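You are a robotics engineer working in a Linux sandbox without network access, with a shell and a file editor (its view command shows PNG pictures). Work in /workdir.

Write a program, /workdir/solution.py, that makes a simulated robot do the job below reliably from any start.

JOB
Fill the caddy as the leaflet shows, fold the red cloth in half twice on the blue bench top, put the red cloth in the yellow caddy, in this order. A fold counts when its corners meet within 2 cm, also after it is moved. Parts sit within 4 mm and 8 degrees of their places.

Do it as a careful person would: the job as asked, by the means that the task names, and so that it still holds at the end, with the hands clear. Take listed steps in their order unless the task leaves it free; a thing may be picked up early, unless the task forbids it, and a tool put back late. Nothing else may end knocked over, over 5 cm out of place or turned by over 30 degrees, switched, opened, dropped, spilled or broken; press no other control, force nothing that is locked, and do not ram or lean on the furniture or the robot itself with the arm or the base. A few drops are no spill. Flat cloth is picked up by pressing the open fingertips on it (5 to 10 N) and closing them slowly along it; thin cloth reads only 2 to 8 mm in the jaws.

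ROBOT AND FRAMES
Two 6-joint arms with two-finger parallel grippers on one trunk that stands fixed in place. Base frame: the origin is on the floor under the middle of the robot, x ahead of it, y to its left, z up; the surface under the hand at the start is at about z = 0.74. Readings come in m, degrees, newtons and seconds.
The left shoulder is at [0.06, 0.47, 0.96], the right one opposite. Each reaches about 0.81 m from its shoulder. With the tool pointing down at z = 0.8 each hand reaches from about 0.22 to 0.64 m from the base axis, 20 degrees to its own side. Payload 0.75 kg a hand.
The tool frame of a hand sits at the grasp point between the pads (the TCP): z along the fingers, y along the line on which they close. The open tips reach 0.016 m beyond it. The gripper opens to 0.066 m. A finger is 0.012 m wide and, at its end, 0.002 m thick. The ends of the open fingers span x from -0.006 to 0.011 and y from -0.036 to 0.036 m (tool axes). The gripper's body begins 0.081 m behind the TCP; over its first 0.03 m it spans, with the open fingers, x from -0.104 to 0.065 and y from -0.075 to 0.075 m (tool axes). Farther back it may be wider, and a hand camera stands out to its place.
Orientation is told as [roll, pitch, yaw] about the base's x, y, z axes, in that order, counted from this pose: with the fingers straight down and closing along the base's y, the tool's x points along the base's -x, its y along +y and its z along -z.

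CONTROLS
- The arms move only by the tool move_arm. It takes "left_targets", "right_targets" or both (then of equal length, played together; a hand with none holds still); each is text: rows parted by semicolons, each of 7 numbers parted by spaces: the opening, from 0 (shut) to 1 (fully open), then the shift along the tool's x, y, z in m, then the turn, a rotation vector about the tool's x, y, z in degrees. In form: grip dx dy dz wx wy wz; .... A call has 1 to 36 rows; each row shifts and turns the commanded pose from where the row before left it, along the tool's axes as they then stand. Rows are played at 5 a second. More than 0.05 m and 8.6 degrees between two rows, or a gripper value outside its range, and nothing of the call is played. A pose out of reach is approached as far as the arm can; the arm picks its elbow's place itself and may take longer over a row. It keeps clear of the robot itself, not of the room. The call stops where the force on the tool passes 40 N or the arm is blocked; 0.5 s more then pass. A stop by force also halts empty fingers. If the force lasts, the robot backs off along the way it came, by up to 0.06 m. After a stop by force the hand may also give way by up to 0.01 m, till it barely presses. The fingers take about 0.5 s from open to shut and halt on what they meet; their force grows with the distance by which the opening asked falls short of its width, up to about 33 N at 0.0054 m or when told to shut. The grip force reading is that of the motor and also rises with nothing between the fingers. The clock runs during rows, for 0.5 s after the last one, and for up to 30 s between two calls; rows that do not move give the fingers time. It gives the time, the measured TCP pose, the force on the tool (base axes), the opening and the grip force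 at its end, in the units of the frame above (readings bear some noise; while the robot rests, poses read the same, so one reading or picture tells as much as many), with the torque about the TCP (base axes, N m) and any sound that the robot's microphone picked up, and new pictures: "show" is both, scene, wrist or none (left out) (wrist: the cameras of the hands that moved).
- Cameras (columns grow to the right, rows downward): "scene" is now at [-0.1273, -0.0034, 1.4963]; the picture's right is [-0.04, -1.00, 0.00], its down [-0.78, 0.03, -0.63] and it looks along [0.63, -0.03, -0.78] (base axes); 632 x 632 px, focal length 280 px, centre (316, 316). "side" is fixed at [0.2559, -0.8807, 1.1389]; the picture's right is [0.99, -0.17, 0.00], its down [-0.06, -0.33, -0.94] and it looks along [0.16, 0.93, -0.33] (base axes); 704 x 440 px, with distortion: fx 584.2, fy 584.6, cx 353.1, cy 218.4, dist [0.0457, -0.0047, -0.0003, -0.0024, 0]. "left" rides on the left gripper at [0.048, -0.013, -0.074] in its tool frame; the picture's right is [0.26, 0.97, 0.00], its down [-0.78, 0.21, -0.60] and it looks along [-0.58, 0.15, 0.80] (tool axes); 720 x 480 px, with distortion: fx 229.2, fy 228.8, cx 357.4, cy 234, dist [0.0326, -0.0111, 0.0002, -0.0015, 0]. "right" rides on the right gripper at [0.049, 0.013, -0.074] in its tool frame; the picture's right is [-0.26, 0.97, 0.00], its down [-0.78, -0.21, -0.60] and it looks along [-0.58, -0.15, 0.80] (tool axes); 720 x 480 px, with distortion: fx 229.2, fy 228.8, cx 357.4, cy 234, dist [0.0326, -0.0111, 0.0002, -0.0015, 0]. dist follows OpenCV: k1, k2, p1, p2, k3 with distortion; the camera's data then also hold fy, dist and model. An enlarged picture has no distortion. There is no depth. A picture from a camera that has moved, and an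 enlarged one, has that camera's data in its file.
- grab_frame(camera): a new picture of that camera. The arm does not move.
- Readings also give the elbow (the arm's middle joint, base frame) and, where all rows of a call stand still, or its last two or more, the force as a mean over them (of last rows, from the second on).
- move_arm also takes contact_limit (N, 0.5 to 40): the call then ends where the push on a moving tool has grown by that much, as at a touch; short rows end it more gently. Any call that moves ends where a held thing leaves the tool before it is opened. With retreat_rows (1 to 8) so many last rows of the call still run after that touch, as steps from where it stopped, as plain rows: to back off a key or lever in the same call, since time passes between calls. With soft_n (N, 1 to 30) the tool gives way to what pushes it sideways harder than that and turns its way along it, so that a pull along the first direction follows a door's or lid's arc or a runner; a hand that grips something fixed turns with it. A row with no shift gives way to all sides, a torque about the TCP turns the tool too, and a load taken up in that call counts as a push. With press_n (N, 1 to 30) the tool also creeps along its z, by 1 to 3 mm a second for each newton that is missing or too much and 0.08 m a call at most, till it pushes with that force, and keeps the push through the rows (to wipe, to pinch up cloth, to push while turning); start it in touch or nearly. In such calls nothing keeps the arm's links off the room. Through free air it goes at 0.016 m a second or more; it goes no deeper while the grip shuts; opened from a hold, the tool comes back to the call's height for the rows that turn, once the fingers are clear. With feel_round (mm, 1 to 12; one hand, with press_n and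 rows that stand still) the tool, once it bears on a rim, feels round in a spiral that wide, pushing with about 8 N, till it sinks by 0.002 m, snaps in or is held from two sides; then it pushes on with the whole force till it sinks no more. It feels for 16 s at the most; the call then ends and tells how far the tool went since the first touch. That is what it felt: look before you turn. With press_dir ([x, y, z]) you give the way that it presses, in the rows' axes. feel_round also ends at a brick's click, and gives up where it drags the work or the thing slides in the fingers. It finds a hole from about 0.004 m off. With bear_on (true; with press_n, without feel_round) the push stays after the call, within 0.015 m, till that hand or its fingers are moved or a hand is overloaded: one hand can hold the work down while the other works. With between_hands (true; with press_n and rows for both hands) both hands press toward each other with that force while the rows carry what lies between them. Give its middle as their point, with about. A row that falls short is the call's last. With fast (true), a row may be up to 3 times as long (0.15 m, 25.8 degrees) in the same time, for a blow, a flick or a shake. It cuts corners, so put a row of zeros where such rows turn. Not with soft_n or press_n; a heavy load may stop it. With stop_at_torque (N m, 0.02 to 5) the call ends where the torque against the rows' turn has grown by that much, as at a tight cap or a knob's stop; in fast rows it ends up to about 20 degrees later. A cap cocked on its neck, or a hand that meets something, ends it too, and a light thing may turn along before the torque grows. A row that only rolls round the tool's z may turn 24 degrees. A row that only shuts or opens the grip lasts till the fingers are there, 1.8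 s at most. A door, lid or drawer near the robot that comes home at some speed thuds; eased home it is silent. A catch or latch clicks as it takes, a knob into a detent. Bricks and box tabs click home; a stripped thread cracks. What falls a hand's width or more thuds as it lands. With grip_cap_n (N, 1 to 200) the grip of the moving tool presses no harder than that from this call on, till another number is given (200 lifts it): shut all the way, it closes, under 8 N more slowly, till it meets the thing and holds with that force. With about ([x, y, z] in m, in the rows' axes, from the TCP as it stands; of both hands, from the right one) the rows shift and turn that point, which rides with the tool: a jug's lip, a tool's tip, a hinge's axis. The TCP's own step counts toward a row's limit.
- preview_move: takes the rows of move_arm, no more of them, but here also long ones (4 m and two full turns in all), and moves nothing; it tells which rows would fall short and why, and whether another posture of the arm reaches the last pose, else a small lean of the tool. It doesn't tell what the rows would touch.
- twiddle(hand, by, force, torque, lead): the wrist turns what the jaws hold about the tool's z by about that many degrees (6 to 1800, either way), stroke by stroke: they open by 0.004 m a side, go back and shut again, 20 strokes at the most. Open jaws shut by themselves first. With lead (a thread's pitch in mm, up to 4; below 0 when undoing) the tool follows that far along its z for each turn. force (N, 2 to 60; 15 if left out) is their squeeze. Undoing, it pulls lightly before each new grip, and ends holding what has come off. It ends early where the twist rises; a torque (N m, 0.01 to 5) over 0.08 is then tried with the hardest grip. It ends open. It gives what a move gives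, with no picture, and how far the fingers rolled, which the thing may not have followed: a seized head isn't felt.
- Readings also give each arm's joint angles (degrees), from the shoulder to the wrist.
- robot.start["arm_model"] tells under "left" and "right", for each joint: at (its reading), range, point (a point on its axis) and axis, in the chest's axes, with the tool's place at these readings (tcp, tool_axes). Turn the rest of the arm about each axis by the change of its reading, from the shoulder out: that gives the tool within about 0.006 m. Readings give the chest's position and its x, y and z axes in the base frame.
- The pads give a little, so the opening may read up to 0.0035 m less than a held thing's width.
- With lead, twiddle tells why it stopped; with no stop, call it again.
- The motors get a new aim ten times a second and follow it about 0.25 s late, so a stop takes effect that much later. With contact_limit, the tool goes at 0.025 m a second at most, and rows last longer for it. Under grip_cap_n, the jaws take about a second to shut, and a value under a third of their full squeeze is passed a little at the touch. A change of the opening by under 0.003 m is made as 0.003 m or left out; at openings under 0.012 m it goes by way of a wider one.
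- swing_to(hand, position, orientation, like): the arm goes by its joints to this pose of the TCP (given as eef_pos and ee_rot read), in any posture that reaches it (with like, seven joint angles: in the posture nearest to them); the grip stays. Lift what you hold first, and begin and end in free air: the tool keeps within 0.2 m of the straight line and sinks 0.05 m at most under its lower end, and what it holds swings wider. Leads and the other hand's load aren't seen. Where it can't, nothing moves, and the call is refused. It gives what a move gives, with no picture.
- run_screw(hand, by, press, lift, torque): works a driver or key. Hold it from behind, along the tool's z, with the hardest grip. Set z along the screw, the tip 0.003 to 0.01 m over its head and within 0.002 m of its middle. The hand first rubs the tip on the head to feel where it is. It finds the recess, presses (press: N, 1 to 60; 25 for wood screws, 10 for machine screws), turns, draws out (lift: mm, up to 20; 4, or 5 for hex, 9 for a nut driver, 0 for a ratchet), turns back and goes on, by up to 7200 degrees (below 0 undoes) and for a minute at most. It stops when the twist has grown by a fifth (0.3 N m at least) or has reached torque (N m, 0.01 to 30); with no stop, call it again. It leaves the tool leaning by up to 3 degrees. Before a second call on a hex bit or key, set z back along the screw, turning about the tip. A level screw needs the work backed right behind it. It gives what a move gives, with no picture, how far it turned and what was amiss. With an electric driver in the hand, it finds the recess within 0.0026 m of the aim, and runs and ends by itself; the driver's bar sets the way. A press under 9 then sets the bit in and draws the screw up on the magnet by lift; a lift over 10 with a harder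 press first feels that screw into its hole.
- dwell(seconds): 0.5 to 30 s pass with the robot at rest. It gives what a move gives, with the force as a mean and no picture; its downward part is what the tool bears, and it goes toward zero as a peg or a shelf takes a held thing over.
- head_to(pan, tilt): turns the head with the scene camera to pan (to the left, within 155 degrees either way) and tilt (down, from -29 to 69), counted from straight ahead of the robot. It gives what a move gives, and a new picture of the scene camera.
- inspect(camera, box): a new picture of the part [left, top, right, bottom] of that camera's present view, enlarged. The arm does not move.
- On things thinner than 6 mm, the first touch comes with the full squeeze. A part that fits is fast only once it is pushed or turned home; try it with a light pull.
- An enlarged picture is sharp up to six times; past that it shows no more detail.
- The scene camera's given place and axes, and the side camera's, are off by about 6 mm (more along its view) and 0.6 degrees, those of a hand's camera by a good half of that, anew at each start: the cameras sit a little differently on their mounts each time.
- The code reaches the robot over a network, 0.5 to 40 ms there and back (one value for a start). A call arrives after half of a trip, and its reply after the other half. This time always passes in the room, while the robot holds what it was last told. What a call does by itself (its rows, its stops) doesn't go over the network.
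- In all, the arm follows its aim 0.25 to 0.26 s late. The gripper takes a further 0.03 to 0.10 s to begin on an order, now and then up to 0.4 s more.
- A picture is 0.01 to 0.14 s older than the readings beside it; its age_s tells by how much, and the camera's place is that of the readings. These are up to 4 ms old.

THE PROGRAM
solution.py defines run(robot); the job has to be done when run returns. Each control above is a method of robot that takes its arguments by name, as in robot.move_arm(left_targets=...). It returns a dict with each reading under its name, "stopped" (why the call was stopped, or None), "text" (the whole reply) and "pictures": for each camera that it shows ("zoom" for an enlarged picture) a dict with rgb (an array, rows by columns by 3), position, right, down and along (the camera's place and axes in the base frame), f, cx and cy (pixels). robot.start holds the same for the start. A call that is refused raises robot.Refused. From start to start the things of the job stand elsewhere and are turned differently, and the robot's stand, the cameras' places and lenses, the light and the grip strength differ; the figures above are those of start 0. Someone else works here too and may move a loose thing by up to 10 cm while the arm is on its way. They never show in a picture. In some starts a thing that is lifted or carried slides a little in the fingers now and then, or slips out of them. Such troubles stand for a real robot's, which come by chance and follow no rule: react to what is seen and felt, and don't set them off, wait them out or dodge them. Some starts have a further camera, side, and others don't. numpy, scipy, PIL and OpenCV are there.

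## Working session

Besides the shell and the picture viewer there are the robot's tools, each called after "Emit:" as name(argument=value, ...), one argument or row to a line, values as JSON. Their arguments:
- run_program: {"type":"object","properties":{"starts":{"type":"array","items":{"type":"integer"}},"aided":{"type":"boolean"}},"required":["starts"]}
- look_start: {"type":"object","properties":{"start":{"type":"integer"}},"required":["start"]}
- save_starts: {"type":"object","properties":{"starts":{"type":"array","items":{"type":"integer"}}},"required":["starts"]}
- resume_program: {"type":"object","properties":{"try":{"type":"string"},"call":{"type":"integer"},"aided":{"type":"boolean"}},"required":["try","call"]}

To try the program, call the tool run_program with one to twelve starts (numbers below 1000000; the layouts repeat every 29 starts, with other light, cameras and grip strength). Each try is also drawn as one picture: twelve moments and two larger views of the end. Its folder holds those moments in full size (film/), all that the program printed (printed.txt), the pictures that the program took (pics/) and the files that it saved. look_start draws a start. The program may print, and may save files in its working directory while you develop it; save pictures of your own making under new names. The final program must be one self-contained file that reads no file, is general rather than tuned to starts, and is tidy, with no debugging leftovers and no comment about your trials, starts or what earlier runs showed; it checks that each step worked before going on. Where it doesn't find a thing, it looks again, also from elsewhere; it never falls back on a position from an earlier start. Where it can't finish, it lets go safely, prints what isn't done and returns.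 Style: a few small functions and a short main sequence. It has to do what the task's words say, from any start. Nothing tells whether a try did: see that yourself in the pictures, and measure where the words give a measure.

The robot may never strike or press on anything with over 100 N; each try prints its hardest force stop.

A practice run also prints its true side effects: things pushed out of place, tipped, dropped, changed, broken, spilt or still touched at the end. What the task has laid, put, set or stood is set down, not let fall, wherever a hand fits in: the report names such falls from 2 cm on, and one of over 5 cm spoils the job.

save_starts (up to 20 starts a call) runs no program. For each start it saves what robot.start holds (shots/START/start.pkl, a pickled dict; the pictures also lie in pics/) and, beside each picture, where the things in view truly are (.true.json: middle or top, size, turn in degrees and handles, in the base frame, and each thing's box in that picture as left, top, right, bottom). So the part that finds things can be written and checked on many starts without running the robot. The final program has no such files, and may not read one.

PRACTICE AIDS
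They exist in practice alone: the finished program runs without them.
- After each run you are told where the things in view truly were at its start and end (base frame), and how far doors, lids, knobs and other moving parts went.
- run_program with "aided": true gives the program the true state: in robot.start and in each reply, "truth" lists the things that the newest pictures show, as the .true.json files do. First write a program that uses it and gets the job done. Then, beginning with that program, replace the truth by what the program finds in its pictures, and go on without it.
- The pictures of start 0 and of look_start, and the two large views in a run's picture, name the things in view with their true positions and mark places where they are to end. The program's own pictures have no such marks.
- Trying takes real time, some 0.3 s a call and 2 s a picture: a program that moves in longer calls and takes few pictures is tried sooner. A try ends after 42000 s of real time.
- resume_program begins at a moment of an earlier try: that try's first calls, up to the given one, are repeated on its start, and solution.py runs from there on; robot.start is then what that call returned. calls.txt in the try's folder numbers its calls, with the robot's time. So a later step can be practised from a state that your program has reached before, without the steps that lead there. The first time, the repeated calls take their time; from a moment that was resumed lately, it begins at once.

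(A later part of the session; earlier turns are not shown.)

```bash
cd /workdir; sed -i 's/( h)+/( h\\b)+/' sm.py; f(){ grep -vE "^over|^calib" runs/094_start$1/log.txt | sed -n "/$2/,/$3/p" | sed 's/array//; s/  */ /g; s/, /,/g; s/[][()]//g' | cut -c1-${4:-125}; }; echo 59; f 59 '^cand thermometer' 'Traceback' | head -24; echo 68; f 68 '^cand thermometer' 'Traceback' | head -24; echo 78; f 78 '^cand marker' 'Traceback' | head -26
```

```text
59
cand thermometer 0.64 0.81 True  0.606 -0.005 0.744
loc thermometer  0.606 -0.005 0.744  3.4,0.4,-0.6,-166,0
plan right  0.32 -0.14 0.74 44. 40. 80.
take thermometer right 0.77 -4.7 -0.1 3. 0.1 -0. -0. 
shut r t 253.3  0.603 -0.005 0.862  1.2 -0.8 0.3 0. 0.1 -0.2 F -2.2,-1.8,3.1 gap 0.0149 20.4
held 0 0.88 0.86 -0.1 -0.1 -1. 0. 1.5 -0.  -0.4 -0.3 -1.1 -0.2 1.9 0.  foot 81.8 1.4 82.8
held scene 1 0.65 0.67 -0.5 1.9 3.1 0.5 -0.8 0.  -1.7 2.4 17.9 -3.9 -3.3 -0.  foot 79. 3.2 81.1
held scene 0 0.62 0.53 -3.9 5.7 3.1 1.8 1. 0.   4.8 -9.1 9.4 -7.1 -4.2 -0.1 foot 76.3 10.1 79.3
 low -0.9 -0.7 40.1 0.002 0.0 -2.7,-1.6,3.9
 low  2.8 -0.5 24.4 0.002 27.6 -5.0,-4.9,7.2
stood thermometer  3.4,-4.6,1.5,155,17
cand thermometer 0.29 0.2 True  0.231 -0.039 0.744
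cand thermometer 0.22 0.05 True  0.498 -0.759 0.742
cand thermometer 0.22 0.04 True  0.436 -0.719 0.743
cand thermometer 0.19 0.86 False  0.343 -0.138 0.743
Traceback most recent call last:
68
cand thermometer 0.36 0.7 True  0.606 -0.005 0.745
loc thermometer  0.606 -0.005 0.745 2. ,3.4,0.1,-176,0
plan right  0.28 -0.12 0.74 44. 40. 30.
take thermometer right 0.81 -5.9 -5.9 -0.7 -0.1 -0.1 -0. 
shut r t 216.2  0.602 -0.01 0.86   0.5 0.6 0.7 -0.4 -0.8 0.3 F 3.3,2.2,3.6 gap 0.0146 22.2
held 1 0.77 0.73  1.5 0.7 0.3 -0.2 0.5 0.  -1.2 -1. -1. -2. 3.3 0.1 foot 80.9 0.9 82.4
held scene 2 0.35 0.36  6.1 5.4 3.1 0.4 -0.6 -0.   30.5 2.7 7.9 -1. -12.9 0.1 foot 72.9 1. 86. 
held scene 2 0.33 0.45  5.8 6.7 3.7 1. -0.2 0.   31.5 21.2 3.2 11.4 -12.8 -0.1 foot 72.1 2.1 86. 
 low  0.6 1.1 34.2 0.002 1.2 -1.6,-5.6,1.7
 low -0.7 -0.1 32.  0.002 0.5 -1.9,-7.6,0.4
 low -0.8 0.1 30.1 0.002 0.0 -3.1,-10.2,-0.4
 low -0.1 0.1 29.1 0.002 0.5 -2.1,-6.8,1.3
 low  0.1 0.5 28.4 0.002 1.3 -3.4,-6.6,2.6
 low  0.7 1.2 27.2 0.002 1.5 -1.6,-4.8,2.9
 low  0.7 -0.9 24.9 0.002 0.7 -1.2,-6.9,1.6
 low  0.5 1.8 24.  0.002 1.2 -0.2,-4.2,2.5
 low  0.2 0.9 23.  0.002 1.8 0.2,-1.2,2.9
 low  0.5 0.3 21.  0.002 1.2 0.0,-1.6,2.2
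 low  1. -0.4 19.6 0.002 1.3 0.1,0.2,4.1
 low -1.3 0.3 17.8 0.002 0.9 -0.4,-4.1,2.3
 low -1.3 0.3 16.6 0.002 1.2 -1.4,-3.1,2.7
 low  0.4 0.9 15.2 0.002 1.3 -1.1,-0.6,4.3
 low  0.8 0.3 15.3 0.002 2.8 -1.2,-6.9,4.0
 low  1. -0. 15.4 0.002 4.2 -1.7,-6.3,7.4
78
cand marker 0.91 0.78 True  0.603 -0.018 0.743
loc marker  0.603 -0.018 0.743  1. ,1.4,-1.2,175,0
plan right  0.36 -0.18 0.74 40. 40. 30.
take marker right 0.68 -0.5 -1. 2.8 0.3 -0.6 -0. 
shut r t 277.2  0.603 -0.021 0.861  1.3 -2.3 0.3 -0.1 0. -0.6 F 12.0,10.1,-0.5 gap 0.0146 23.1
held 0 0.85 0.84  0.9 -0.5 1.1 0.4 -1. -0.   0.9 -0.5 1.1 0.4 -0.9 0.  foot 72.4 1.4 88.2
held scene 1 0.41 0.47 -1.7 -0.6 -1.6 0.3 1.5 0.   8.3 -2.7 -15.2 -1.8 -6.7 -0.  foot 74.7 2. 88.3
held scene 1 0.4 0.43 -2.7 0.2 3.1 -0.8 2.7 0.  -2.7 0.3 2.8 0.6 4.2 0.1 foot 74.2 3.9 84.7
 low -1.1 0.7 30.5 0.002 0.0 0.1,1.1,1.0
 low  0. -0.4 28.4 0.002 0.0 0.1,1.2,2.3
 low  0.8 -0. 26.4 0.002 0.1 0.3,1.8,3.1
 low  1.2 -2. 24.2 0.002 0.0 1.7,-0.5,3.0
 low -1.3 2.1 21.4 0.002 1.9 -0.1,1.0,1.8
 low  0. 1.7 21.1 0.002 4.2 0.2,0.8,6.9
 low  1.3 0.7 21.4 0.002 7.1 -1.8,0.1,7.7
stood marker -4. ,3.5,-0.5,-175,8
cand marker 0.4 0.25 True  0.387 -0.25 0.744
cand marker 0.39 0.33 True  0.381 -0.203 0.741
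cand marker 0.36 0.38 True  0.404 -0.311 0.744
cand marker 0.35 0.34 False  0.409 -0.297 0.738
cand marker 0.4 0.22 True  0.338 -0.208 0.744
cand marker 0.37 0.28 True  0.372 -0.213 0.741
cand marker 0.35 0.33 True  0.4 -0.22 0.741
cand marker 0.34 0.6 False  0.342 -0.209 0.769
Traceback most recent call last:
```

```bash
cd /workdir; wc -l src/*.py; cat mkf.sh mk.sh; cat src/a_base.py
```

```text
   114 src/a_base.py
   113 src/b_item.py
   220 src/b_view.py
   370 src/c_arm.py
   286 src/d_fill.py
    24 src/e1.py
    11 src/e10.py
     6 src/e11.py
    12 src/e12.py
     7 src/e13.py
    14 src/e14.py
    15 src/e15.py
    23 src/e16.py
     5 src/e17.py
     5 src/e18.py
    35 src/e19.py
    23 src/e2.py
    23 src/e20.py
     6 src/e21.py
     6 src/e22.py
     6 src/e23.py
     6 src/e24.py
    29 src/e3.py
    22 src/e4.py
    41 src/e5.py
    40 src/e6.py
    16 src/e7.py
    20 src/e8.py
    32 src/e9.py
    98 src/e_haul.py
   347 src/f_fold.py
     7 src/g1.py
     7 src/g2.py
    12 src/g3.py
   100 src/g_main.py
    13 src/h1.py
    43 src/h2.py
    35 src/h3.py
    30 src/h4.py
    14 src/h5.py
    29 src/p_cloth.py
    52 src/q_cloth.py
     4 src/r1.py
     4 src/r2.py
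     6 src/r3.py
     5 src/r4.py
    40 src/s_cloth.py
   117 src/t_cloth.py
    43 src/u_cloth.py
    31 src/v_cloth.py
    73 src/vis0.py
    82 src/w_cloth.py
   162 src/x_cloth.py
    64 src/x_dev.py
    47 src/x_dev2.py
     9 src/x_resume.py
    63 src/xlib.py
    53 src/y_cloth.py
    54 src/z_cloth.py
  3174 total
#!/bin/bash
/workdir/mk.sh d_fill e_haul f_fold x_dev x_dev2 g_main x_resume
#!/bin/bash
cd /workdir; cat src/a_base.py src/b_view.py src/b_item.py src/c_arm.py $(for f in "$@"; do echo src/$f.py; done) > solution.py; python3 -m py_compile solution.py; date
"""Fill the sampling caddy, fold the cloth twice and lay it in the caddy.

Poses are 4 x 4 matrices in the base frame; lengths are in metres.
"""
import collections
import contextlib
import itertools
import re

import cv2
import numpy as np
from scipy.spatial.transform import Rotation

inv, norm, rad = np.linalg.inv, np.linalg.norm, np.radians
UP = np.array([0.0, 0.0, 1.0])
DOWN = np.diag([-1.0, 1.0, -1.0])   # the tool's axes with the fingers straight down
TIP = np.array([[1, 0, 0, 0.0025], [0, 1, 0, 0], [0, 0, 1, 0.016], [0, 0, 0, 1]])   # between the fingertips
BENCH = 0.74
RIM = 0.034                         # height of the caddy's block of holes
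WALL = 0.0255                       # height of the caddy's walls
FLOOR = 0.005                       # height of the caddy's floor
BAY = np.array([-0.028, 0, FLOOR])  # the middle of the caddy's open bay
HOLES = {                           # x, y and radius in the caddy's frame, as the leaflet shows
    "red": (0.1, -0.099, 0.0185), "green": (0.1, -0.052, 0.0185),
    "blue": (0.1, -0.005, 0.0185), "purple": (0.1, 0.042, 0.0185),
    "spirit": (0.1, 0.079, 0.0134), "thermometer": (0.0825, 0.109, 0.0077),
    "marker": (0.1175, 0.109, 0.0077)}


class Trouble(Exception):
    """A step did not work."""


# ---------------------------------------------------------------- geometry

def turn(vector):
    return Rotation.from_rotvec(vector).as_matrix()


def frame(axes=np.eye(3), origin=(0, 0, 0)):
    pose = np.eye(4)
    pose[:3, :3], pose[:3, 3] = axes, origin
    return pose


def nudge(step):
    """The pose of a shift and a rotation vector."""
    return frame(turn(step[3:6]), step[:3])


def twist(pose):
    return np.r_[pose[:3, 3], Rotation.from_matrix(pose[:3, :3]).as_rotvec()]


def apply(pose, points):
    return np.asarray(points) @ pose[:3, :3].T + pose[:3, 3]


def apply_each(poses, edges):
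    return np.einsum("kij,snj->skni", poses[:, :3, :3], edges) + poses[:, None, :3, 3]


def shifted(pose, by):
    return frame(pose[:3, :3], pose[:3, 3] + by)


def gap(start, goal):
    """Shift and rotation vector from one pose to another, in base axes."""
    return np.r_[(goal - start)[:3, 3], twist(goal @ inv(start))[3:]]


def blend(start, goal, share):
    step = gap(start, goal) * share
    return frame(turn(step[3:]) @ start[:3, :3], start[:3, 3] + step[:3])


def unit(vector):
    return vector / (norm(vector, axis=-1, keepdims=True) + 1e-12)


def heading(vector):
    return np.arctan2(vector[1], vector[0])


def along(angle):
    return np.array([np.cos(angle), np.sin(angle), 0.0])


def tool_pose(point, yaw, tilt=0.0):
    """The fingers lean from straight down toward `yaw` and close level, across it."""
    return frame(turn(UP * yaw) @ turn([0, -tilt, 0]) @ DOWN, point)


def tip_pose(point, yaw, tilt=0.0, roll=0.0):
    """The same with the fingertips at the point, and rolled about the level line along `yaw`."""
    return frame(turn(along(yaw) * roll) @ tool_pose(point, yaw, tilt)[:3, :3], point) @ inv(TIP)


def leaned(pose, spin):
    """A tool's pose turned about its fingertips."""
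    tips = pose @ TIP
    return frame(turn(spin) @ tips[:3, :3], tips[:3, 3]) @ inv(TIP)


def on_bench(point, yaw=0.0):
    return frame(turn(UP * yaw), (point[0], point[1], BENCH))


def slopes(function, at):
    """The value of a function and its Jacobian."""
    value = function(at)
    return value, np.stack([(function(at + 1e-5 * e) - value) / 1e-5 for e in np.eye(len(at))], 1)
```

```bash
cd /workdir; cat src/d_fill.py
```

```text
# ---------------------------------------------------------------- filling the caddy

CARRY = 0.135                       # how far a part is lifted to pass over the others


def corners_round(part, pose, margin):
    reach = part.radius + margin
    return apply(pose, list(itertools.product((-reach, reach), (-reach, reach), (-0.01, part.height + 0.005))))


def seat(caddy, part):
    """A part's pose in its hole."""
    return caddy @ frame(origin=(*HOLES[part.name][:2], FLOOR))


def grasp(part, foot, yaw, tilt):
    return tool_pose(foot + UP * part.grip, yaw, tilt)


def work_area(cell):
    y = cell.caddy[1, 3]
    return np.array(list(itertools.product((0.2, 0.7), (y - 0.36, y + 0.5), (BENCH, BENCH + 0.12))))


def overview(cell):
    """A scene picture of the work area; if the caddy has been moved, it is found anew."""
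    cell.clear()
    if abs(cell.reply["head pan, tilt"][0]) > 5:
        cell.turn_head(0)
    view, corners = cell.scene(work_area(cell)), caddy_corners(cell.caddy)
    eye, _, met = fit_caddy(view, cell.caddy, (0.003, 0.005))
    keep('over',view,cell.right,PARTS[0],T=dict(TRUTH),G=getattr(cell,'G',None)) #DEV
    print('over',met.sum(),np.abs(view.pixel(corners, eye) - view.pixel(corners)).max().round(1)) #DEV
    if met.sum() < 80 or np.abs(view.pixel(corners, eye) - view.pixel(corners)).max() > 3:
        survey(cell)
        view = cell.scene(work_area(cell))
    return view


def lookouts(cell, view):
    """Pictures to search in, each with its camera: the scene's, then the hands' from above."""
    yield view, cell.scene
    for arm, y in ((cell.right, cell.caddy[1, 3]), (cell.left, cell.caddy[1, 3] + 0.35)):
        point = np.array([0.3, np.clip(y, arm.shoulder[1] - 0.4, arm.shoulder[1] + 0.4), 1.1])
        arm.swing(tool_pose(point, 0, rad(15)))
        yield arm.look(work_area(cell)), arm.look
        arm.park()


def seated(cell, part):
    """Whether a part's cap shows where it belongs, to one of the cameras."""
    goal = seat(cell.caddy, part)
    for _, camera in lookouts(cell, None):
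        view = camera(corners_round(part, goal, 0.03))
        cover = coverage(view, colours(view) == part.cap, goal[None],
                         np.linspace(part.cap_foot + 0.003, part.height, 5), np.linspace(-0.6, 0.6, 5) * part.cap_radius)
        print('seated',part.name,cover,err(cell,part,goal)) #DEV
        if cover[0] > 0.18:
            return True
    return False


def locate(cell, view, part):
    """The pose of a standing part."""
    for view, camera in lookouts(cell, view):
        for score, pose in find_part(view, part):
            close = camera(corners_round(part, pose, 0.03))
            standing = pose[2, 2] > 0.5
            pose, share = fit_part(close, part, pose, (0.012, 0.012, 0.003, 0.003, 0.003) if standing else
                                   (0.008, 0.008, 0.012, 0.1, 0.1))
            keep('cand',close,cell.right,part,fit=pose,G=getattr(cell,'G',None)) #DEV
            print('cand',part.name,round(score,2),round(share,2),standing,pose[:3,3]) #DEV
            if share > 0.47 and not standing:
                raise Trouble(f"the {part.name} is lying")
            if share > 0.47:
                return frame(origin=pose[:3, 3])
    raise Trouble(f"the {part.name} isn't in view")


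def awkwardness(arm, part, foot, yaw, tilt):
    """How awkward it is to hold a standing part in this way; inf if the arm can't."""
    pose = grasp(part, foot, yaw, tilt)
    swerve, stretch = np.arccos(np.cos(yaw - arm.bearing(foot))), arm.stretch(shifted(pose, UP * 0.04))
    bend = arm.bend(pose @ frame(origin=(0, 0, -0.055)))
    if swerve > rad(160) - 2 * tilt * (tilt > rad(20)) or stretch > STRETCH or bend < 0.12:
        return np.inf
    to_eye = unit(((pose @ arm.mount)[:3, 3] - foot)[:2])
    ways = [(seat(arm.cell.caddy, other)[:3, 3] - foot)[:2] for other in PARTS[:PARTS.index(part)]]
    hidden = any(norm(way) < 0.055 and unit(way) @ to_eye > 0.7 for way in ways)
    strain = 10 * max(0, stretch - 0.555) + max(0, 0.3 - bend)
    return tilt + swerve * (0.05 + tilt) + strain + hidden


def plan(arm, part, start, goal, tilts):
    """The least awkward way to move a part between two points: (awkwardness, tilt, yaw to take, yaw to set down)."""
    yaws, ways = rad(np.arange(0, 360, 10)), []
    for tilt in rad(tilts):
        costs = np.array([[awkwardness(arm, part, foot, yaw, tilt) for yaw in yaws] for foot in (start, goal)])
        ways.append((costs.min(1).sum(), tilt, *yaws[costs.argmin(1)]))
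    return min(ways)


def free_spots(cell, view):
    """Points of the bench and of the caddy's bay with nothing near them."""
    tones = colours(view)
    bench = np.array(list(itertools.product(np.arange(0.28, 0.56, 0.02), np.arange(-0.7, 0.3, 0.02), [BENCH])))
    bay = apply(cell.caddy, list(itertools.product((-0.09, -0.06, -0.03), (-0.08, -0.04, 0, 0.04, 0.08), [FLOOR])))
    round_them = [along(angle) * reach for angle in rad(np.arange(0, 360, 20)) for reach in (0.01, 0.022, 0.034)]
    return np.concatenate([spots[sample(np.float32(tones == colour), view.pixel(spots[:, None] + round_them)).min(1) > 0.5]
                           for spots, colour in ((bench, "bench"), (bay, "yellow"))])


def choose_move(cell, spots, part, foot):
    """Arm, goal and way: into the hole if that can be done, else to a better place on the bench."""
    goal = seat(cell.caddy, part)
    for arm in (cell.right, cell.left):
        way = plan(arm, part, foot, goal[:3, 3], range(0, 31, 5))
        if way[0] < np.inf and (arm is cell.right or arm.stretch(grasp(part, goal[:3, 3], way[3], way[1])) < 0.56):
            return arm, goal, way
    top = UP * (part.grip + 0.04)
    arm = min(cell.arms, key=lambda arm: arm.least_tilt(foot + top) + (arm is cell.left) * 0.1)
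    leans = np.array([(max(arm.least_tilt(at + top) for at in (foot, spot)), cell.right.least_tilt(spot + top)) for spot in spots])
    costs = leans.sum(1) + np.abs(norm(spots - cell.right.shoulder, axis=1) - 0.47) + 0.2 * norm(spots - foot, axis=1)
    for i in np.argsort(costs)[:np.isfinite(costs).sum()]:
        way = plan(arm, part, foot, spots[i], np.degrees(leans[i, 0]) + np.arange(0, 7, 2))
        if way[0] < np.inf:
            return arm, frame(origin=spots[i]), way
    raise Trouble(f"no arm can move the {part.name}")


def take(arm, part, pose, yaw, tilt):
    """Grip a standing part by its cap and lift it."""
    hover = grasp(part, pose[:3, 3], yaw, tilt) @ frame(origin=(0, 0, -0.055))
    arm.swing(arm.raised(hover, 0.06))
    arm.grip = 2 * part.cap_radius / 0.066 + 0.33
    arm.move(hover)
    view = arm.look(corners_round(part, pose, 0.025))
    seen, share = fit_part(view, part, pose, (0.015, 0.015, 0.009, 0.02, 0.02))
    if share < 0.55:
        seen, share = fit_part(view, part, pose, (0.027, 0.027, 0.012, 0.03, 0.03))
    keep('take',view,arm,part,fit=seen,guess=pose) #DEV
    print('take',part.name,arm.side,round(share,2),(gap(pose,seen)*U).round(1)) #DEV
    if share < 0.45:
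        raise Trouble(f"the {part.name} is no longer there")
    goal = grasp(part, seen[:3, 3] + (seen[:3, 2] - UP) * part.grip, yaw, tilt) @ frame(origin=(-0.0015, 0, 0))
    arm.move(goal @ frame(origin=(0, 0, -0.012)), step=0.02)
    arm.settle(goal, 0.0025, 3)
    arm.jaws(*np.arange(arm.grip - 0.07, (2 * part.cap_radius - 0.002) / 0.066, -0.055), 0, 0, grip_cap_n=25)
    say(arm,'shut',goal) #DEV
    if not 2 * part.cap_radius - 0.005 < arm.reading("finger_gap") < 2 * part.radius + 0.004:
        raise Trouble(f"the fingers missed the {part.name}")
    hand = arm.hand()
    arm.held = inv(hand) @ frame(pose[:3, :3], seen[:3, 3])
    arm.move(shifted(hand, UP * 0.034), arm.raised(hand, CARRY), step=0.015)


def sight_held(arm, part, camera, sightings, points=()):
    """Measure how the part lies in the fingers, in a picture that also holds the points.
    Reflections and edges behind it can mislead, so the sighting nearest to the others counts."""
    hand = arm.hand()
    view = camera([*corners_round(part, hand @ arm.held, 0.02), *points])
    pose, share = fit_part(view, part, hand @ arm.held, (0.004, 0.004, 0.004, 0.03, 0.03))
    slid, more = fit_part(view, part, hand @ arm.held, (0.008, 0.008, 0.02, 0.25, 0.25))
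    print('held','scene'*(camera!=arm.look),TRUTH.get(N[part.name],{}).get('tilt'),round(share,2),round(more,2),(twist(inv(hand@arm.held)@pose)*U).round(1),(twist(inv(hand@arm.held)@slid)*U).round(1),'foot',(apply(inv(hand),pose[:3,3])*1e3).round(1)) #DEV
    keep('held',view,arm,part,fit=pose,guess=hand@arm.held) #DEV
    if max(share, more) < 0.45:
        raise Trouble(f"the {part.name} isn't seen in the fingers")
    if more > share + 0.12:
        sightings.clear()
        pose = slid
    sightings.insert(0, inv(hand) @ pose)
    arm.held = min(sightings, key=lambda held: sum(norm((held - other)[:3, 3]) for other in sightings))
    return view


def sight_hole(arm, part, sightings):
    """Look at the held part over the caddy. Gives its seat, as the arm would go to it."""
    caddy = arm.cell.caddy
    view = sight_held(arm, part, arm.look, sightings, corners_round(part, seat(caddy, part), 0.04)[::2] + UP * RIM)
    eye, _, met = fit_caddy(view, caddy)
    print('hole',met.sum(),(gap(view.pose,eye)*U).round(1)) #DEV
    if met.sum() < 40:
        raise Trouble(f"the hole for the {part.name} isn't in sight")
    return seat(view.pose @ inv(eye) @ caddy, part)


def upright(arm, goal, yaw):
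    """The tool's pose, at about that yaw, that stands the held part on the goal."""
    pose = goal @ inv(arm.held)
    return goal @ frame(turn(UP * (yaw + np.pi / 2 - heading(pose[:, 1])))) @ inv(arm.held)


def lower(arm, goal, mouth):
    """Lower the held part's foot to the goal, or till it meets something; it is brought dead on line
    at the height of the hole's mouth. Gives the height that is left."""
    lagging, foot = 0, (arm.hand() @ arm.held)[:3, 3]
    for _ in range(40):
        miss, height = goal[:3, 3] - foot, foot[2] - goal[2, 3]
        if height < 0.001 or lagging > 0.0045:
            break
        inside = height < mouth - 0.005
        off_line = 0 < height - mouth < 0.005 and norm(miss[:2]) > 0.0006 and lagging < 0.002
        drop = min(height, 0.005) if inside else 0 if off_line else 0.002
        due = foot + arm.creep(arm.held[:3, 3], np.r_[miss[:2] * (0 if inside else 0.8), -drop])
        foot = (arm.hand() @ arm.held)[:3, 3]
        lagging = max(0, 0.9 * lagging + foot[2] - due[2])
        print('  low',((foot-goal[:3,3])*1e3).round(1),drop,round(lagging*1e3,1),arm.reading('force')) #DEV
    return foot[2] - goal[2, 3]


def let_go(arm, room):
    """Open by so much and withdraw."""
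    arm.jaws(*np.minimum((np.r_[0.003, 0.007, room] + arm.reading("finger_gap")) / 0.066, 1))
    arm.held, hand = None, arm.hand()
    arm.move(arm.raised(hand, 0.035), arm.raised(hand, 0.09), step=0.015)


def insert(arm, part, yaw):
    """Put the held part into its hole."""
    goal, mouth = seat(arm.cell.caddy, part), RIM - FLOOR
    arm.carry(arm.raised(upright(arm, goal, yaw), CARRY))
    for attempt in range(4):
        sightings = [arm.held]
        for height in (0.055, 0.035 - 0.004 * attempt, 0.012):
            arm.move(arm.raised(upright(arm, goal, yaw), mouth + height), step=0.015)
            goal = sight_hole(arm, part, sightings)
        left = lower(arm, goal, mouth)
        print('left',part.name,round(left*1e3,1)) #DEV
        if left < 0.012:
            return let_go(arm, 0.011)
        arm.move(arm.raised(arm.hand(), 0.03), step=0.01)
    raise Trouble(f"the {part.name} doesn't go into its hole")


def stand(arm, part, goal, yaw):
    """Stand the held part on the bench. The head sees its lean best, unless the arm hides it."""
    arm.carry(arm.raised(upright(arm, goal, yaw), CARRY))
    for height, camera in ((0.06, arm.look), (0.04, arm.cell.scene), (0.025, arm.cell.scene)):
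        arm.move(arm.raised(upright(arm, goal, yaw), height), step=0.015)
        with contextlib.suppress(Trouble):
            sight_held(arm, part, camera, [])
    arm.move(shifted(upright(arm, goal, yaw), UP * 0.014), step=0.015)
    lower(arm, shifted(goal, UP * -0.02), -1)
    if TRUTH: arm.cell.scene(corners_round(part,goal,.03)); print('stood',part.name,err(arm.cell,part,goal)) #DEV
    let_go(arm, 0.028)


def recover(arm, part, spots):
    """After a mishap: stand what the hand still holds on a free spot, and withdraw."""
    hand = arm.hand()
    if arm.held is None or arm.reading("finger_gap") < 0.008:
        return let_go(arm, 0.015)
    arm.move(arm.raised(hand, 0.034), arm.raised(hand, 0.08), step=0.015)
    for spot in sorted(spots, key=lambda spot: norm(spot - hand[:3, 3])):
        if arm.reaches(shifted(upright(arm, frame(origin=spot), arm.bearing(spot)), UP * 0.04)):
            return stand(arm, part, frame(origin=spot), arm.bearing(spot))
    raise Trouble(f"there is no place to put the {part.name} down")


def stow(cell, part):
    """Bring a part into its hole, by way of the bench where no one grip reaches both places."""
    view = overview(cell)
    for _ in range(7):
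        spots, pose = free_spots(cell, view), locate(cell, view, part)
        print('loc',part.name,pose[:3,3],err(cell,part,pose)) #DEV
        arm, goal, (_, tilt, yaw, end_yaw) = choose_move(cell, spots, part, pose[:3, 3])
        print('plan',arm.side,goal[:3,3],np.degrees([tilt,yaw,end_yaw]).round()) #DEV
        direct = np.allclose(goal, seat(cell.caddy, part))
        try:
            take(arm, part, pose, yaw, tilt)
            insert(arm, part, end_yaw) if direct else stand(arm, part, goal, end_yaw)
        except Trouble as trouble:
            print(f"{trouble}; trying again")
            recover(arm, part, spots)
        view = overview(cell)
        if direct and seated(cell, part):
            return
        cell.clear()
    raise Trouble(f"the {part.name} isn't in its hole")


def fill(cell):
    for part in PARTS:
        stow(cell, part)
```

```bash
cd /workdir; cat src/b_view.py src/b_item.py
```

```text
# ---------------------------------------------------------------- pictures

class View:
    """A picture with its camera's pose and lens."""

    def __init__(self, picture):
        axes = np.c_[picture["right"], picture["down"], picture["along"]]
        self.rgb = cv2.GaussianBlur(picture["rgb"].astype(np.float32), (0, 0), 0.8)
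        self.told = frame(Rotation.from_matrix(axes).as_matrix(), picture["position"])
        self.pose = self.told
        self.focal = np.array([picture["f"], picture.get("fy", picture["f"])])
        self.centre = np.array([picture["cx"], picture["cy"]]) - 0.5
        self.dist = np.array(picture.get("dist", np.zeros(5)), float)

    def pixel(self, points, pose=None):
        """Where points of the base frame show; those behind the camera fall outside."""
        local = apply(inv(self.pose if pose is None else pose), points)
        x, y = (np.clip(local[..., i] / np.maximum(local[..., 2], 1e-4), -2.2, 2.2) for i in (0, 1))
        k1, k2, p1, p2, k3 = self.dist
        r = np.minimum(x * x + y * y, 4)
        return self.centre + self.focal * np.stack(
            [x * k + 2 * p1 * x * y + p2 * (r + 2 * x * x), y * k + p1 * (r + 2 * y * y) + 2 * p2 * x * y], -1)

    def on_plane(self, pixels, height):
        """The points at a given height that show at pixels of an undistorted picture."""
        flat = (pixels - self.centre) / self.focal
        rays = np.insert(flat, 2, 1, axis=-1) @ self.pose[:3, :3].T
        return self.pose[:3, 3] + rays * (height - self.pose[2, 3]) / rays[..., 2:]

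    def outline(self, mask, height):
        """The outline of the mask's largest patch, taken to lie at a given height."""
        mask = cv2.morphologyEx(mask.astype(np.uint8), cv2.MORPH_CLOSE, np.ones((3, 3)))
        patches = cv2.findContours(mask, cv2.RETR_EXTERNAL, cv2.CHAIN_APPROX_NONE)[0]
        if not patches:
            raise Trouble("nothing of that colour is in view")
        return self.on_plane(max(patches, key=cv2.contourArea)[:, 0], height)

    def box(self, points):
        """The part of the picture that holds the points."""
        pixels, size = self.pixel(points), np.array(self.rgb.shape[1::-1])
        low, high = np.clip(pixels.min(0), 0, size), np.clip(pixels.max(0), 0, size)
        half = size / 2 * np.clip(((high - low) / size).max(), 1 / 6, 1)
        middle = np.clip((low + high) / 2, half, size - half)
        return [int(round(v)) for v in np.r_[middle - half, middle + half]]


def sample(image, pixels):
    pixels = pixels.astype(np.float32)
    return cv2.remap(image, pixels[..., 0], pixels[..., 1], cv2.INTER_LINEAR, borderValue=(np.nan,) * 4)


def yellowness(rgb):
    """From 0.2 to 0.6 on the caddy, about 0 on wood and white, below 0 on the bench."""
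    red, green, blue = np.moveaxis(rgb, -1, 0)
    return (green - blue - np.abs(red - green)) / (rgb.max(-1) + 10)


def middles(ends):
    """Middle and outward normal of short edges given by the pixels of their two ends."""
    return ends.mean(0), unit((ends[1] - ends[0])[..., ::-1] * [-1, 1])


def fit_edges(project, strength, spread, reaches):
    """Fit a model's edges to a picture.

    project(x) gives the edges' ends in pixels, strength(pixels) the step across them along
    rows of pixels; spread is the prior's deviation of x. Gives x, its information matrix and
    which edges were met.
    """
    x, prior = np.zeros(len(spread)), np.diag(1 / np.square(spread))
    for reach in reaches:
        middle, normal = middles(project(x))
        steps = np.arange(-reach - 2, reach + 2.1, 0.5)
        step = np.nan_to_num(strength(middle[:, None] + steps[:, None] * normal[:, None]))
        peaks = (step[:, 1:-1] > 1) & (step[:, 1:-1] >= np.maximum(step[:, :-2], step[:, 2:]))
        steps, seen = steps[2:-2], peaks.any(1)
        best = np.argmax(peaks * (step * np.exp(-0.5 * (steps / reach) ** 2))[:, 1:-1], 1) + 1
        before, peak, after = (step[np.arange(len(step)), best + i] for i in (-1, 0, 1))
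        fine = 0.25 * np.clip((before - after) / np.minimum(before - 2 * peak + after, -1e-6), -2, 2)
        found = middle + (steps[best] + fine)[:, None] * normal
        for scale in reach / np.array([3, 3, 5, 5]):
            miss, slope = slopes(lambda y: ((project(y).mean(0) - found) * normal).sum(1), x)
            weight = seen / (2 * scale * (1 + (miss / scale) ** 2)) ** 2
            information = slope.T @ (slope * weight[:, None])
            x = x - np.linalg.solve(information + prior, slope.T @ (weight * miss) + prior @ x)
    return x, information, seen & (np.abs(miss) < reaches[-1] / 3)


# ---------------------------------------------------------------- the caddy

def caddy_edges(eye):
    """Short edges on the caddy's outline and round its holes, seen from a point; all in the caddy's frame.

    The yellow lies to their left. Also tells which of them are rims of plain holes.
    """
    corners = [(-0.13, -0.124), (0.07, -0.124), (0.13, -0.124), (0.13, 0.124), (0.07, 0.124), (-0.13, 0.124)]
    edges = []
    for a, b in itertools.pairwise(np.insert(corners + corners[:1], 2, 0, axis=1)):
        height = 0 if np.cross(eye - a, b - a)[2] > 0 else RIM if min(a[0], b[0]) > 0 else WALL
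        shares = np.arange(0.0035, norm(b - a), 0.007)
        edges += [(a + unit(b - a) * share + UP * height, unit(b - a), False) for share in shares]
    for (x, y, radius), angle in itertools.product(HOLES.values(), rad(np.arange(0, 360, 12))):
        plain = radius < 0.015
        edges.append(([x, y, RIM] + along(angle) * (radius if plain else 0.0227), along(angle - np.pi / 2), plain))
    points, ways, plain = map(np.array, zip(*edges))
    return points + 0.0005 * np.array([-1, 1])[:, None, None] * ways, plain


def best_overlap(view, poses):
    """Of many similar poses of the caddy, the one whose edges lie best on the picture's."""
    edges, plain = caddy_edges(apply(inv(poses[len(poses) // 2]), view.pose[:3, 3]))
    score = cv2.GaussianBlur(np.clip(yellowness(view.rgb), 0, 0.2), (0, 0), 2)
    middle, normal = middles(view.pixel(apply_each(poses, edges[:, ~plain])))
    return poses[np.argmax(np.nansum(sample(score, middle - 3 * normal) - sample(score, middle + 3 * normal), 1))]


def fit_caddy(view, caddy, spread=(0.01, 0.04), reaches=(24, 14, 8, 5, 3, 3)):
    """The camera pose from which the caddy looks as it does, its information, and the edges met."""
    edges, plain = caddy_edges(apply(inv(caddy), view.pose[:3, 3]))
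    edges = apply(caddy, edges)

    def strength(pixels):
        rows = sample(view.rgb, pixels)
        wide = np.pad(rows, ((0, 0), (8, 3), (0, 0)), "edge")
        yellow, red = yellowness(wide), wide[..., 0] + 1
        inner = np.minimum(yellow[:, :-15], yellow[:, 5:-10])
        fall = np.where(plain[:, None], 1 - red[:, 15:] / red[:, 5:-10], inner - yellow[:, 15:])
        return norm(rows[:, :-4] - rows[:, 4:], axis=2) / 12 * np.clip(fall / 0.08 - 1, 0, 1) * (inner > 0.06)

    x, information, met = max((fit_edges(lambda x: view.pixel(edges, view.pose @ nudge(x)), strength, np.repeat(spread, 3),
                                         reaches[first:]) for first in range(len(reaches) - 2)), key=lambda fit: fit[2].sum())
    return view.pose @ nudge(x), information, met


def find_caddy(view):
    """Search a scene picture for the caddy: its pose, and how many of its edges were met."""
    outline = view.outline(yellowness(view.rgb) > 0.17, BENCH + 0.015)
    (x, y), _, angle = cv2.minAreaRect(outline[:, :2].astype(np.float32))
    shifts, fits = np.arange(-0.021, 0.022, 0.003), []
    for quarter in (0, 90, 180, 270):
        caddy = best_overlap(view, np.array([
            frame(turn(UP * rad(angle + quarter + off)), (x + dx, y + dy, BENCH))
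            for off in (-3, -1.5, 0, 1.5, 3) for dx in shifts for dy in shifts]))
        pose, _, met = fit_caddy(view, caddy, (0.02, 0.03), (8, 5, 3, 3))
        fits.append((view.pose @ inv(pose) @ caddy, met.sum()))
    return max(fits, key=lambda fit: fit[1])


# ---------------------------------------------------------------- the cloth and the bench

def redness(rgb):
    """About 0.6 on the cloth; below 0.2 on the bench, the caddy and wood."""
    red, green, blue = np.moveaxis(rgb, -1, 0)
    return (red - green - np.abs(green - blue)) / (red + 20)


class Cloth:
    """The cloth as a picture shows it. Its corners go near left, near right, far right, far left."""

    def __init__(self, view):
        self.view, self.outline = view, view.outline(redness(view.rgb) > 0.2, BENCH + 0.002)
        angle = rad((cv2.minAreaRect(self.outline[:, :2].astype(np.float32))[2] + 45) % 90 - 45)
        self.corners = np.array([self.outline[np.argmax(self.outline @ along(angle + way))]
                                 for way in rad([135, 225, 315, 45])])
        self.middle = self.corners.mean(0)
        self.leftward = unit(self.corners[0] - self.corners[1])
        self.ahead = np.cross(self.leftward, UP)
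        self.width = norm(self.corners[0] - self.corners[1])
        self.sides = norm(self.corners[[3, 2]] - self.corners[[0, 1]], axis=1)
        self.depth = self.sides.max()

    def rim(self, point, way):
        """Where the outline is met from a point within it, along a way."""
        offsets = self.outline - point
        ahead = offsets[(np.abs(offsets @ np.cross(UP, way)) < 0.02) & (offsets @ way > 0)] @ way
        if not len(ahead):
            raise Trouble("the cloth is out of shape")
        return point + way * np.median(ahead)

    def side_frame(self, right, length):
        """A frame at a right corner, with its y along the near or far side there, fitted over some length."""
        across, onward = ((self.outline - self.corners[right]) @ way for way in (self.leftward, self.ahead))
        side = (np.abs(onward) < 0.035) & (across > 0.02) & (across < length)
        if side.sum() < 10:
            raise Trouble("the cloth is out of shape")
        return on_bench(self.corner(right), heading(self.ahead) - np.polyfit(across[side], onward[side], 1)[0])

    def corner(self, which, later=None):
        """A corner of the box that holds all the layers there, in this picture or a later one."""
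        ways, outline = np.array([self.ahead, self.leftward]), (Cloth(later) if later else self).outline
        ways *= np.sign(ways @ (self.corners[which] - self.middle))[:, None]
        corner = outline[np.argmax(outline @ ways.sum(0))]
        near = outline[norm(outline - corner, axis=1) < 0.04]
        return np.percentile(near @ ways.T, 92, axis=0) @ ways + UP * BENCH

    def fit(self, view):
        """The camera pose from which the outline looks as it does, its information, and the edges met."""
        red, edges = redness(view.rgb), np.stack([self.outline[:-12:8], self.outline[12::8]])

        def strength(pixels):
            rows = sample(red, pixels)
            return (rows[:, :-4] - rows[:, 4:]) / 0.1 * (sample(view.rgb.max(2), pixels)[:, 4:] > 70)

        x, information, met = fit_edges(lambda x: view.pixel(edges, view.pose @ nudge(x)),
                                        strength, np.repeat([0.008, 0.015], 3), (24, 12, 6, 4))
        return view.pose @ nudge(x), information, met


def find_brink(view, xs, ys):
    """Which of the ys is the bench's left edge, where its blue gives way to the pale wall beyond."""
    rgb = sample(view.rgb, view.pixel(np.stack(np.broadcast_arrays(xs[:, None], ys, BENCH), -1)))
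    inner, outer = rgb[:, :-8] + 1, rgb[:, 8:] + 1
    steps = np.log(outer[..., 0] / inner[..., 0])
    fading = np.log(inner[..., 2] / outer[..., 2]) + steps
    steps = np.where((inner[..., 2] > 1.2 * inner[..., 0]) & (inner[..., 2] > 70) & (fading > 0.1), steps, 0)
    score = np.convolve(np.nan_to_num(steps).clip(0).mean(0), np.ones(5) / 5, "same")
    if score.max() < 0.03:
        raise Trouble("the bench's edge isn't in view")
    return ys[4 + score.argmax()]
# ---------------------------------------------------------------- the parts

Part = collections.namedtuple("Part", "name cap body height radius shoulder cap_radius cap_foot grip")
BOTTLE = (0.085, 0.0177, 0.06, 0.0135, 0.07, 0.087)
PEN = (0.125, 0.0067, 0.1, 0.0077, 0.1, 0.114)
PARTS = [*(Part(colour, colour, "white", *BOTTLE) for colour in ("purple", "blue", "green", "red")),
         Part("spirit", "black", "black", 0.089, 0.0124, 0.062, 0.0095, 0.072, 0.089),
         Part("thermometer", "orange", "grey", *PEN), Part("marker", "black", "black", *PEN)]

PALETTE = [                         # how things show, in shade and in gloss
    ("bench", 130, 155, 180), ("bench", 158, 176, 200), ("white", 215, 215, 215), ("grey", 115, 120, 132),
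    ("black", 55, 52, 56), ("black", 85, 84, 90), ("yellow", 200, 175, 50), ("yellow", 235, 225, 150),
    ("yellow", 160, 130, 30), ("orange", 225, 135, 50), ("orange", 230, 160, 95), ("purple", 170, 88, 208),
    ("blue", 70, 125, 215), ("blue", 105, 155, 230), ("green", 80, 187, 117), ("red", 217, 86, 85),
    ("red", 225, 135, 133)]


def colours(view):
    """For each pixel, the name of the nearest colour of the palette; the bench sets the white balance."""
    def tone(rgb):
        return np.log(np.asarray(rgb) + 12) @ [[1.6, 0, 0.15], [-1.6, 1, 0.15], [0, -1, 0.15]]

    ahead = view.on_plane(np.indices(view.rgb.shape[:2])[::-1].transpose(1, 2, 0), BENCH)[..., 0]
    bench = view.rgb[(view.rgb[..., 2] > 1.1 * view.rgb[..., 0] + 5) & (ahead > 0.25) & (ahead < 0.85)]
    gains = PALETTE[0][1:] / np.median(bench, 0) if len(bench) else np.ones(3)
    tones = tone(view.rgb * np.sqrt(gains * gains.mean()))
    return np.array([name for name, *_ in PALETTE])[np.argmin([norm(tones - tone(rgb), axis=2) for _, *rgb in PALETTE], 0)]


def coverage(view, mask, poses, heights, widths):
    """For each pose of a part, the share of points at these heights and sideways offsets that fall on the mask."""
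    feet, axes = poses[:, None, :3, 3], poses[:, None, :3, 2]
    sides = unit(np.cross(axes, feet - view.pose[:3, 3]))
    height, width = np.array(list(itertools.product(heights, widths))).T[..., None]
    return np.nan_to_num(sample(mask.astype(np.float32), view.pixel(feet + axes * height + sides * width))).mean(1)


def likeness(view, masks, part, poses):
    """For each pose, how well the colours on and round the part's cap and body fit, from 0 to 1."""
    def share(which, heights, widths):
        return coverage(view, masks[which], poses, heights, widths)

    cap, body = np.linspace(part.cap_foot, part.height, 4), np.linspace(part.height - 0.08, part.cap_foot - 0.025, 5)
    inside, outside = np.array([-0.7, 0, 0.7]), np.array([-1, 1])
    return (share(0, cap, inside * part.cap_radius) * (0.4 + 0.6 * share(1, body, inside * part.radius))
            * (1 - share(0, cap, outside * (part.cap_radius + 0.004)))
            * (1 - share(0, [part.height + 1.5 * part.cap_radius + 0.004], inside * part.cap_radius) / 2)
            * (1 - share(1, body, outside * (part.radius + 0.004))))


def find_part(view, part):
    """The likeliest poses of a part that stands or lies in a picture, best first."""
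    tones = colours(view)
    masks, found = (tones == part.cap, tones == part.body), []
    pixels = np.argwhere(masks[0][::2, ::2])[:, ::-1] * 2
    for axes in [np.eye(3)] + [turn(UP * yaw) @ turn([0, np.pi / 2, 0]) for yaw in rad(np.arange(0, 360, 10))]:
        reach = axes[:, 2] * (part.cap_foot + part.height) / 2
        feet = view.on_plane(pixels, BENCH + 0.002 + max(reach[2], part.radius)) - reach
        feet = feet[(feet[:, 0] > 0.17) & (feet[:, 0] < 0.8)][:30000]
        if len(feet):
            poses = np.tile(frame(axes), (len(feet), 1, 1))
            poses[:, :3, 3] = feet
            scores = likeness(view, masks, part, poses) * (1 if axes[2, 2] > 0.5 else 0.5)
            for _ in range(3):
                found.append((scores.max(), poses[scores.argmax()]))
                scores = scores * (norm(feet - feet[scores.argmax()], axis=1) > 0.03)
    return [(score, pose) for score, pose in sorted(found, key=lambda fit: -fit[0])[:4] if score > 0.15]


def part_edges(part, eye):
    """Short edges on a part's outline and under its cap, seen from a point; all in the part's frame."""
    facing, edges = heading(eye), []
    for radius, low, high in ((part.radius, 0.001, part.shoulder), (part.cap_radius, part.cap_foot, part.height - 0.001)):
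        half = np.arccos(min(radius / norm(eye[:2]), 1))
        for side, z in itertools.product((-half, half), np.arange(low + 0.002, high - 0.002, 0.002)):
            edges.append([along(facing + side) * radius + UP * (z + end) for end in (0, 0.0005)])
        rims = [(low, eye[2] > 0 or low > 0.001)] + [(high, eye[2] < high)] * (low > 0.001)
        for z, near in rims:
            for angle in np.linspace(-half, half, 20) if near else np.linspace(half, 2 * np.pi - half, 28):
                edges.append([along(facing + angle + end) * radius + UP * z for end in (-0.02, 0.02)])
    return np.transpose(edges, (1, 0, 2))


def contrast(before, after):
    """Over 1 where two colours differ clearly."""
    return norm(before - after, axis=-1) / (0.0125 * (before + after).mean(-1) + 2)


def fit_part(view, part, pose, spread):
    """A part's pose (origin at its foot) fitted to a picture, and the share of its edges there that were met.

    The spread bounds the shift of its top and its lean from the given pose.
    """
    edges = part_edges(part, apply(inv(pose), view.pose[:3, 3])) - UP * part.height
    smooth, blurred = (cv2.GaussianBlur(view.rgb, (0, 0), sigma) for sigma in (1, 2.5))
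    steps = np.random.default_rng(0).uniform(-1, 1, (3000, 6)) * np.r_[spread, 0]
    tops = pose @ frame(origin=UP * part.height) @ np.array([nudge(step) for step in steps])
    middle, normal = middles(view.pixel(apply_each(tops, edges[:, ::2])))
    scores = np.nansum(np.minimum(contrast(sample(blurred, middle + 2 * normal), sample(blurred, middle - 2 * normal)), 6), 1)

    def strength(pixels):
        rows = sample(smooth, pixels)
        return np.log2(1 + contrast(rows[:, :-4], rows[:, 4:]))

    fits = []
    for top in tops[np.argsort(-scores)[:6]]:
        x, _, met = fit_edges(lambda x: view.pixel(apply(top @ nudge(np.r_[x, 0]), edges)), strength,
                              np.array(spread) / 2, (10, 6, 4, 3, 3))
        top = top @ nudge(np.r_[x, 0])
        shown = np.isfinite(sample(smooth[..., 0], view.pixel(apply(top, edges)))).mean()
        fits.append((top @ frame(origin=-UP * part.height), met.mean() / max(shown, 0.6)))
    return max(fits, key=lambda fit: fit[1])
```

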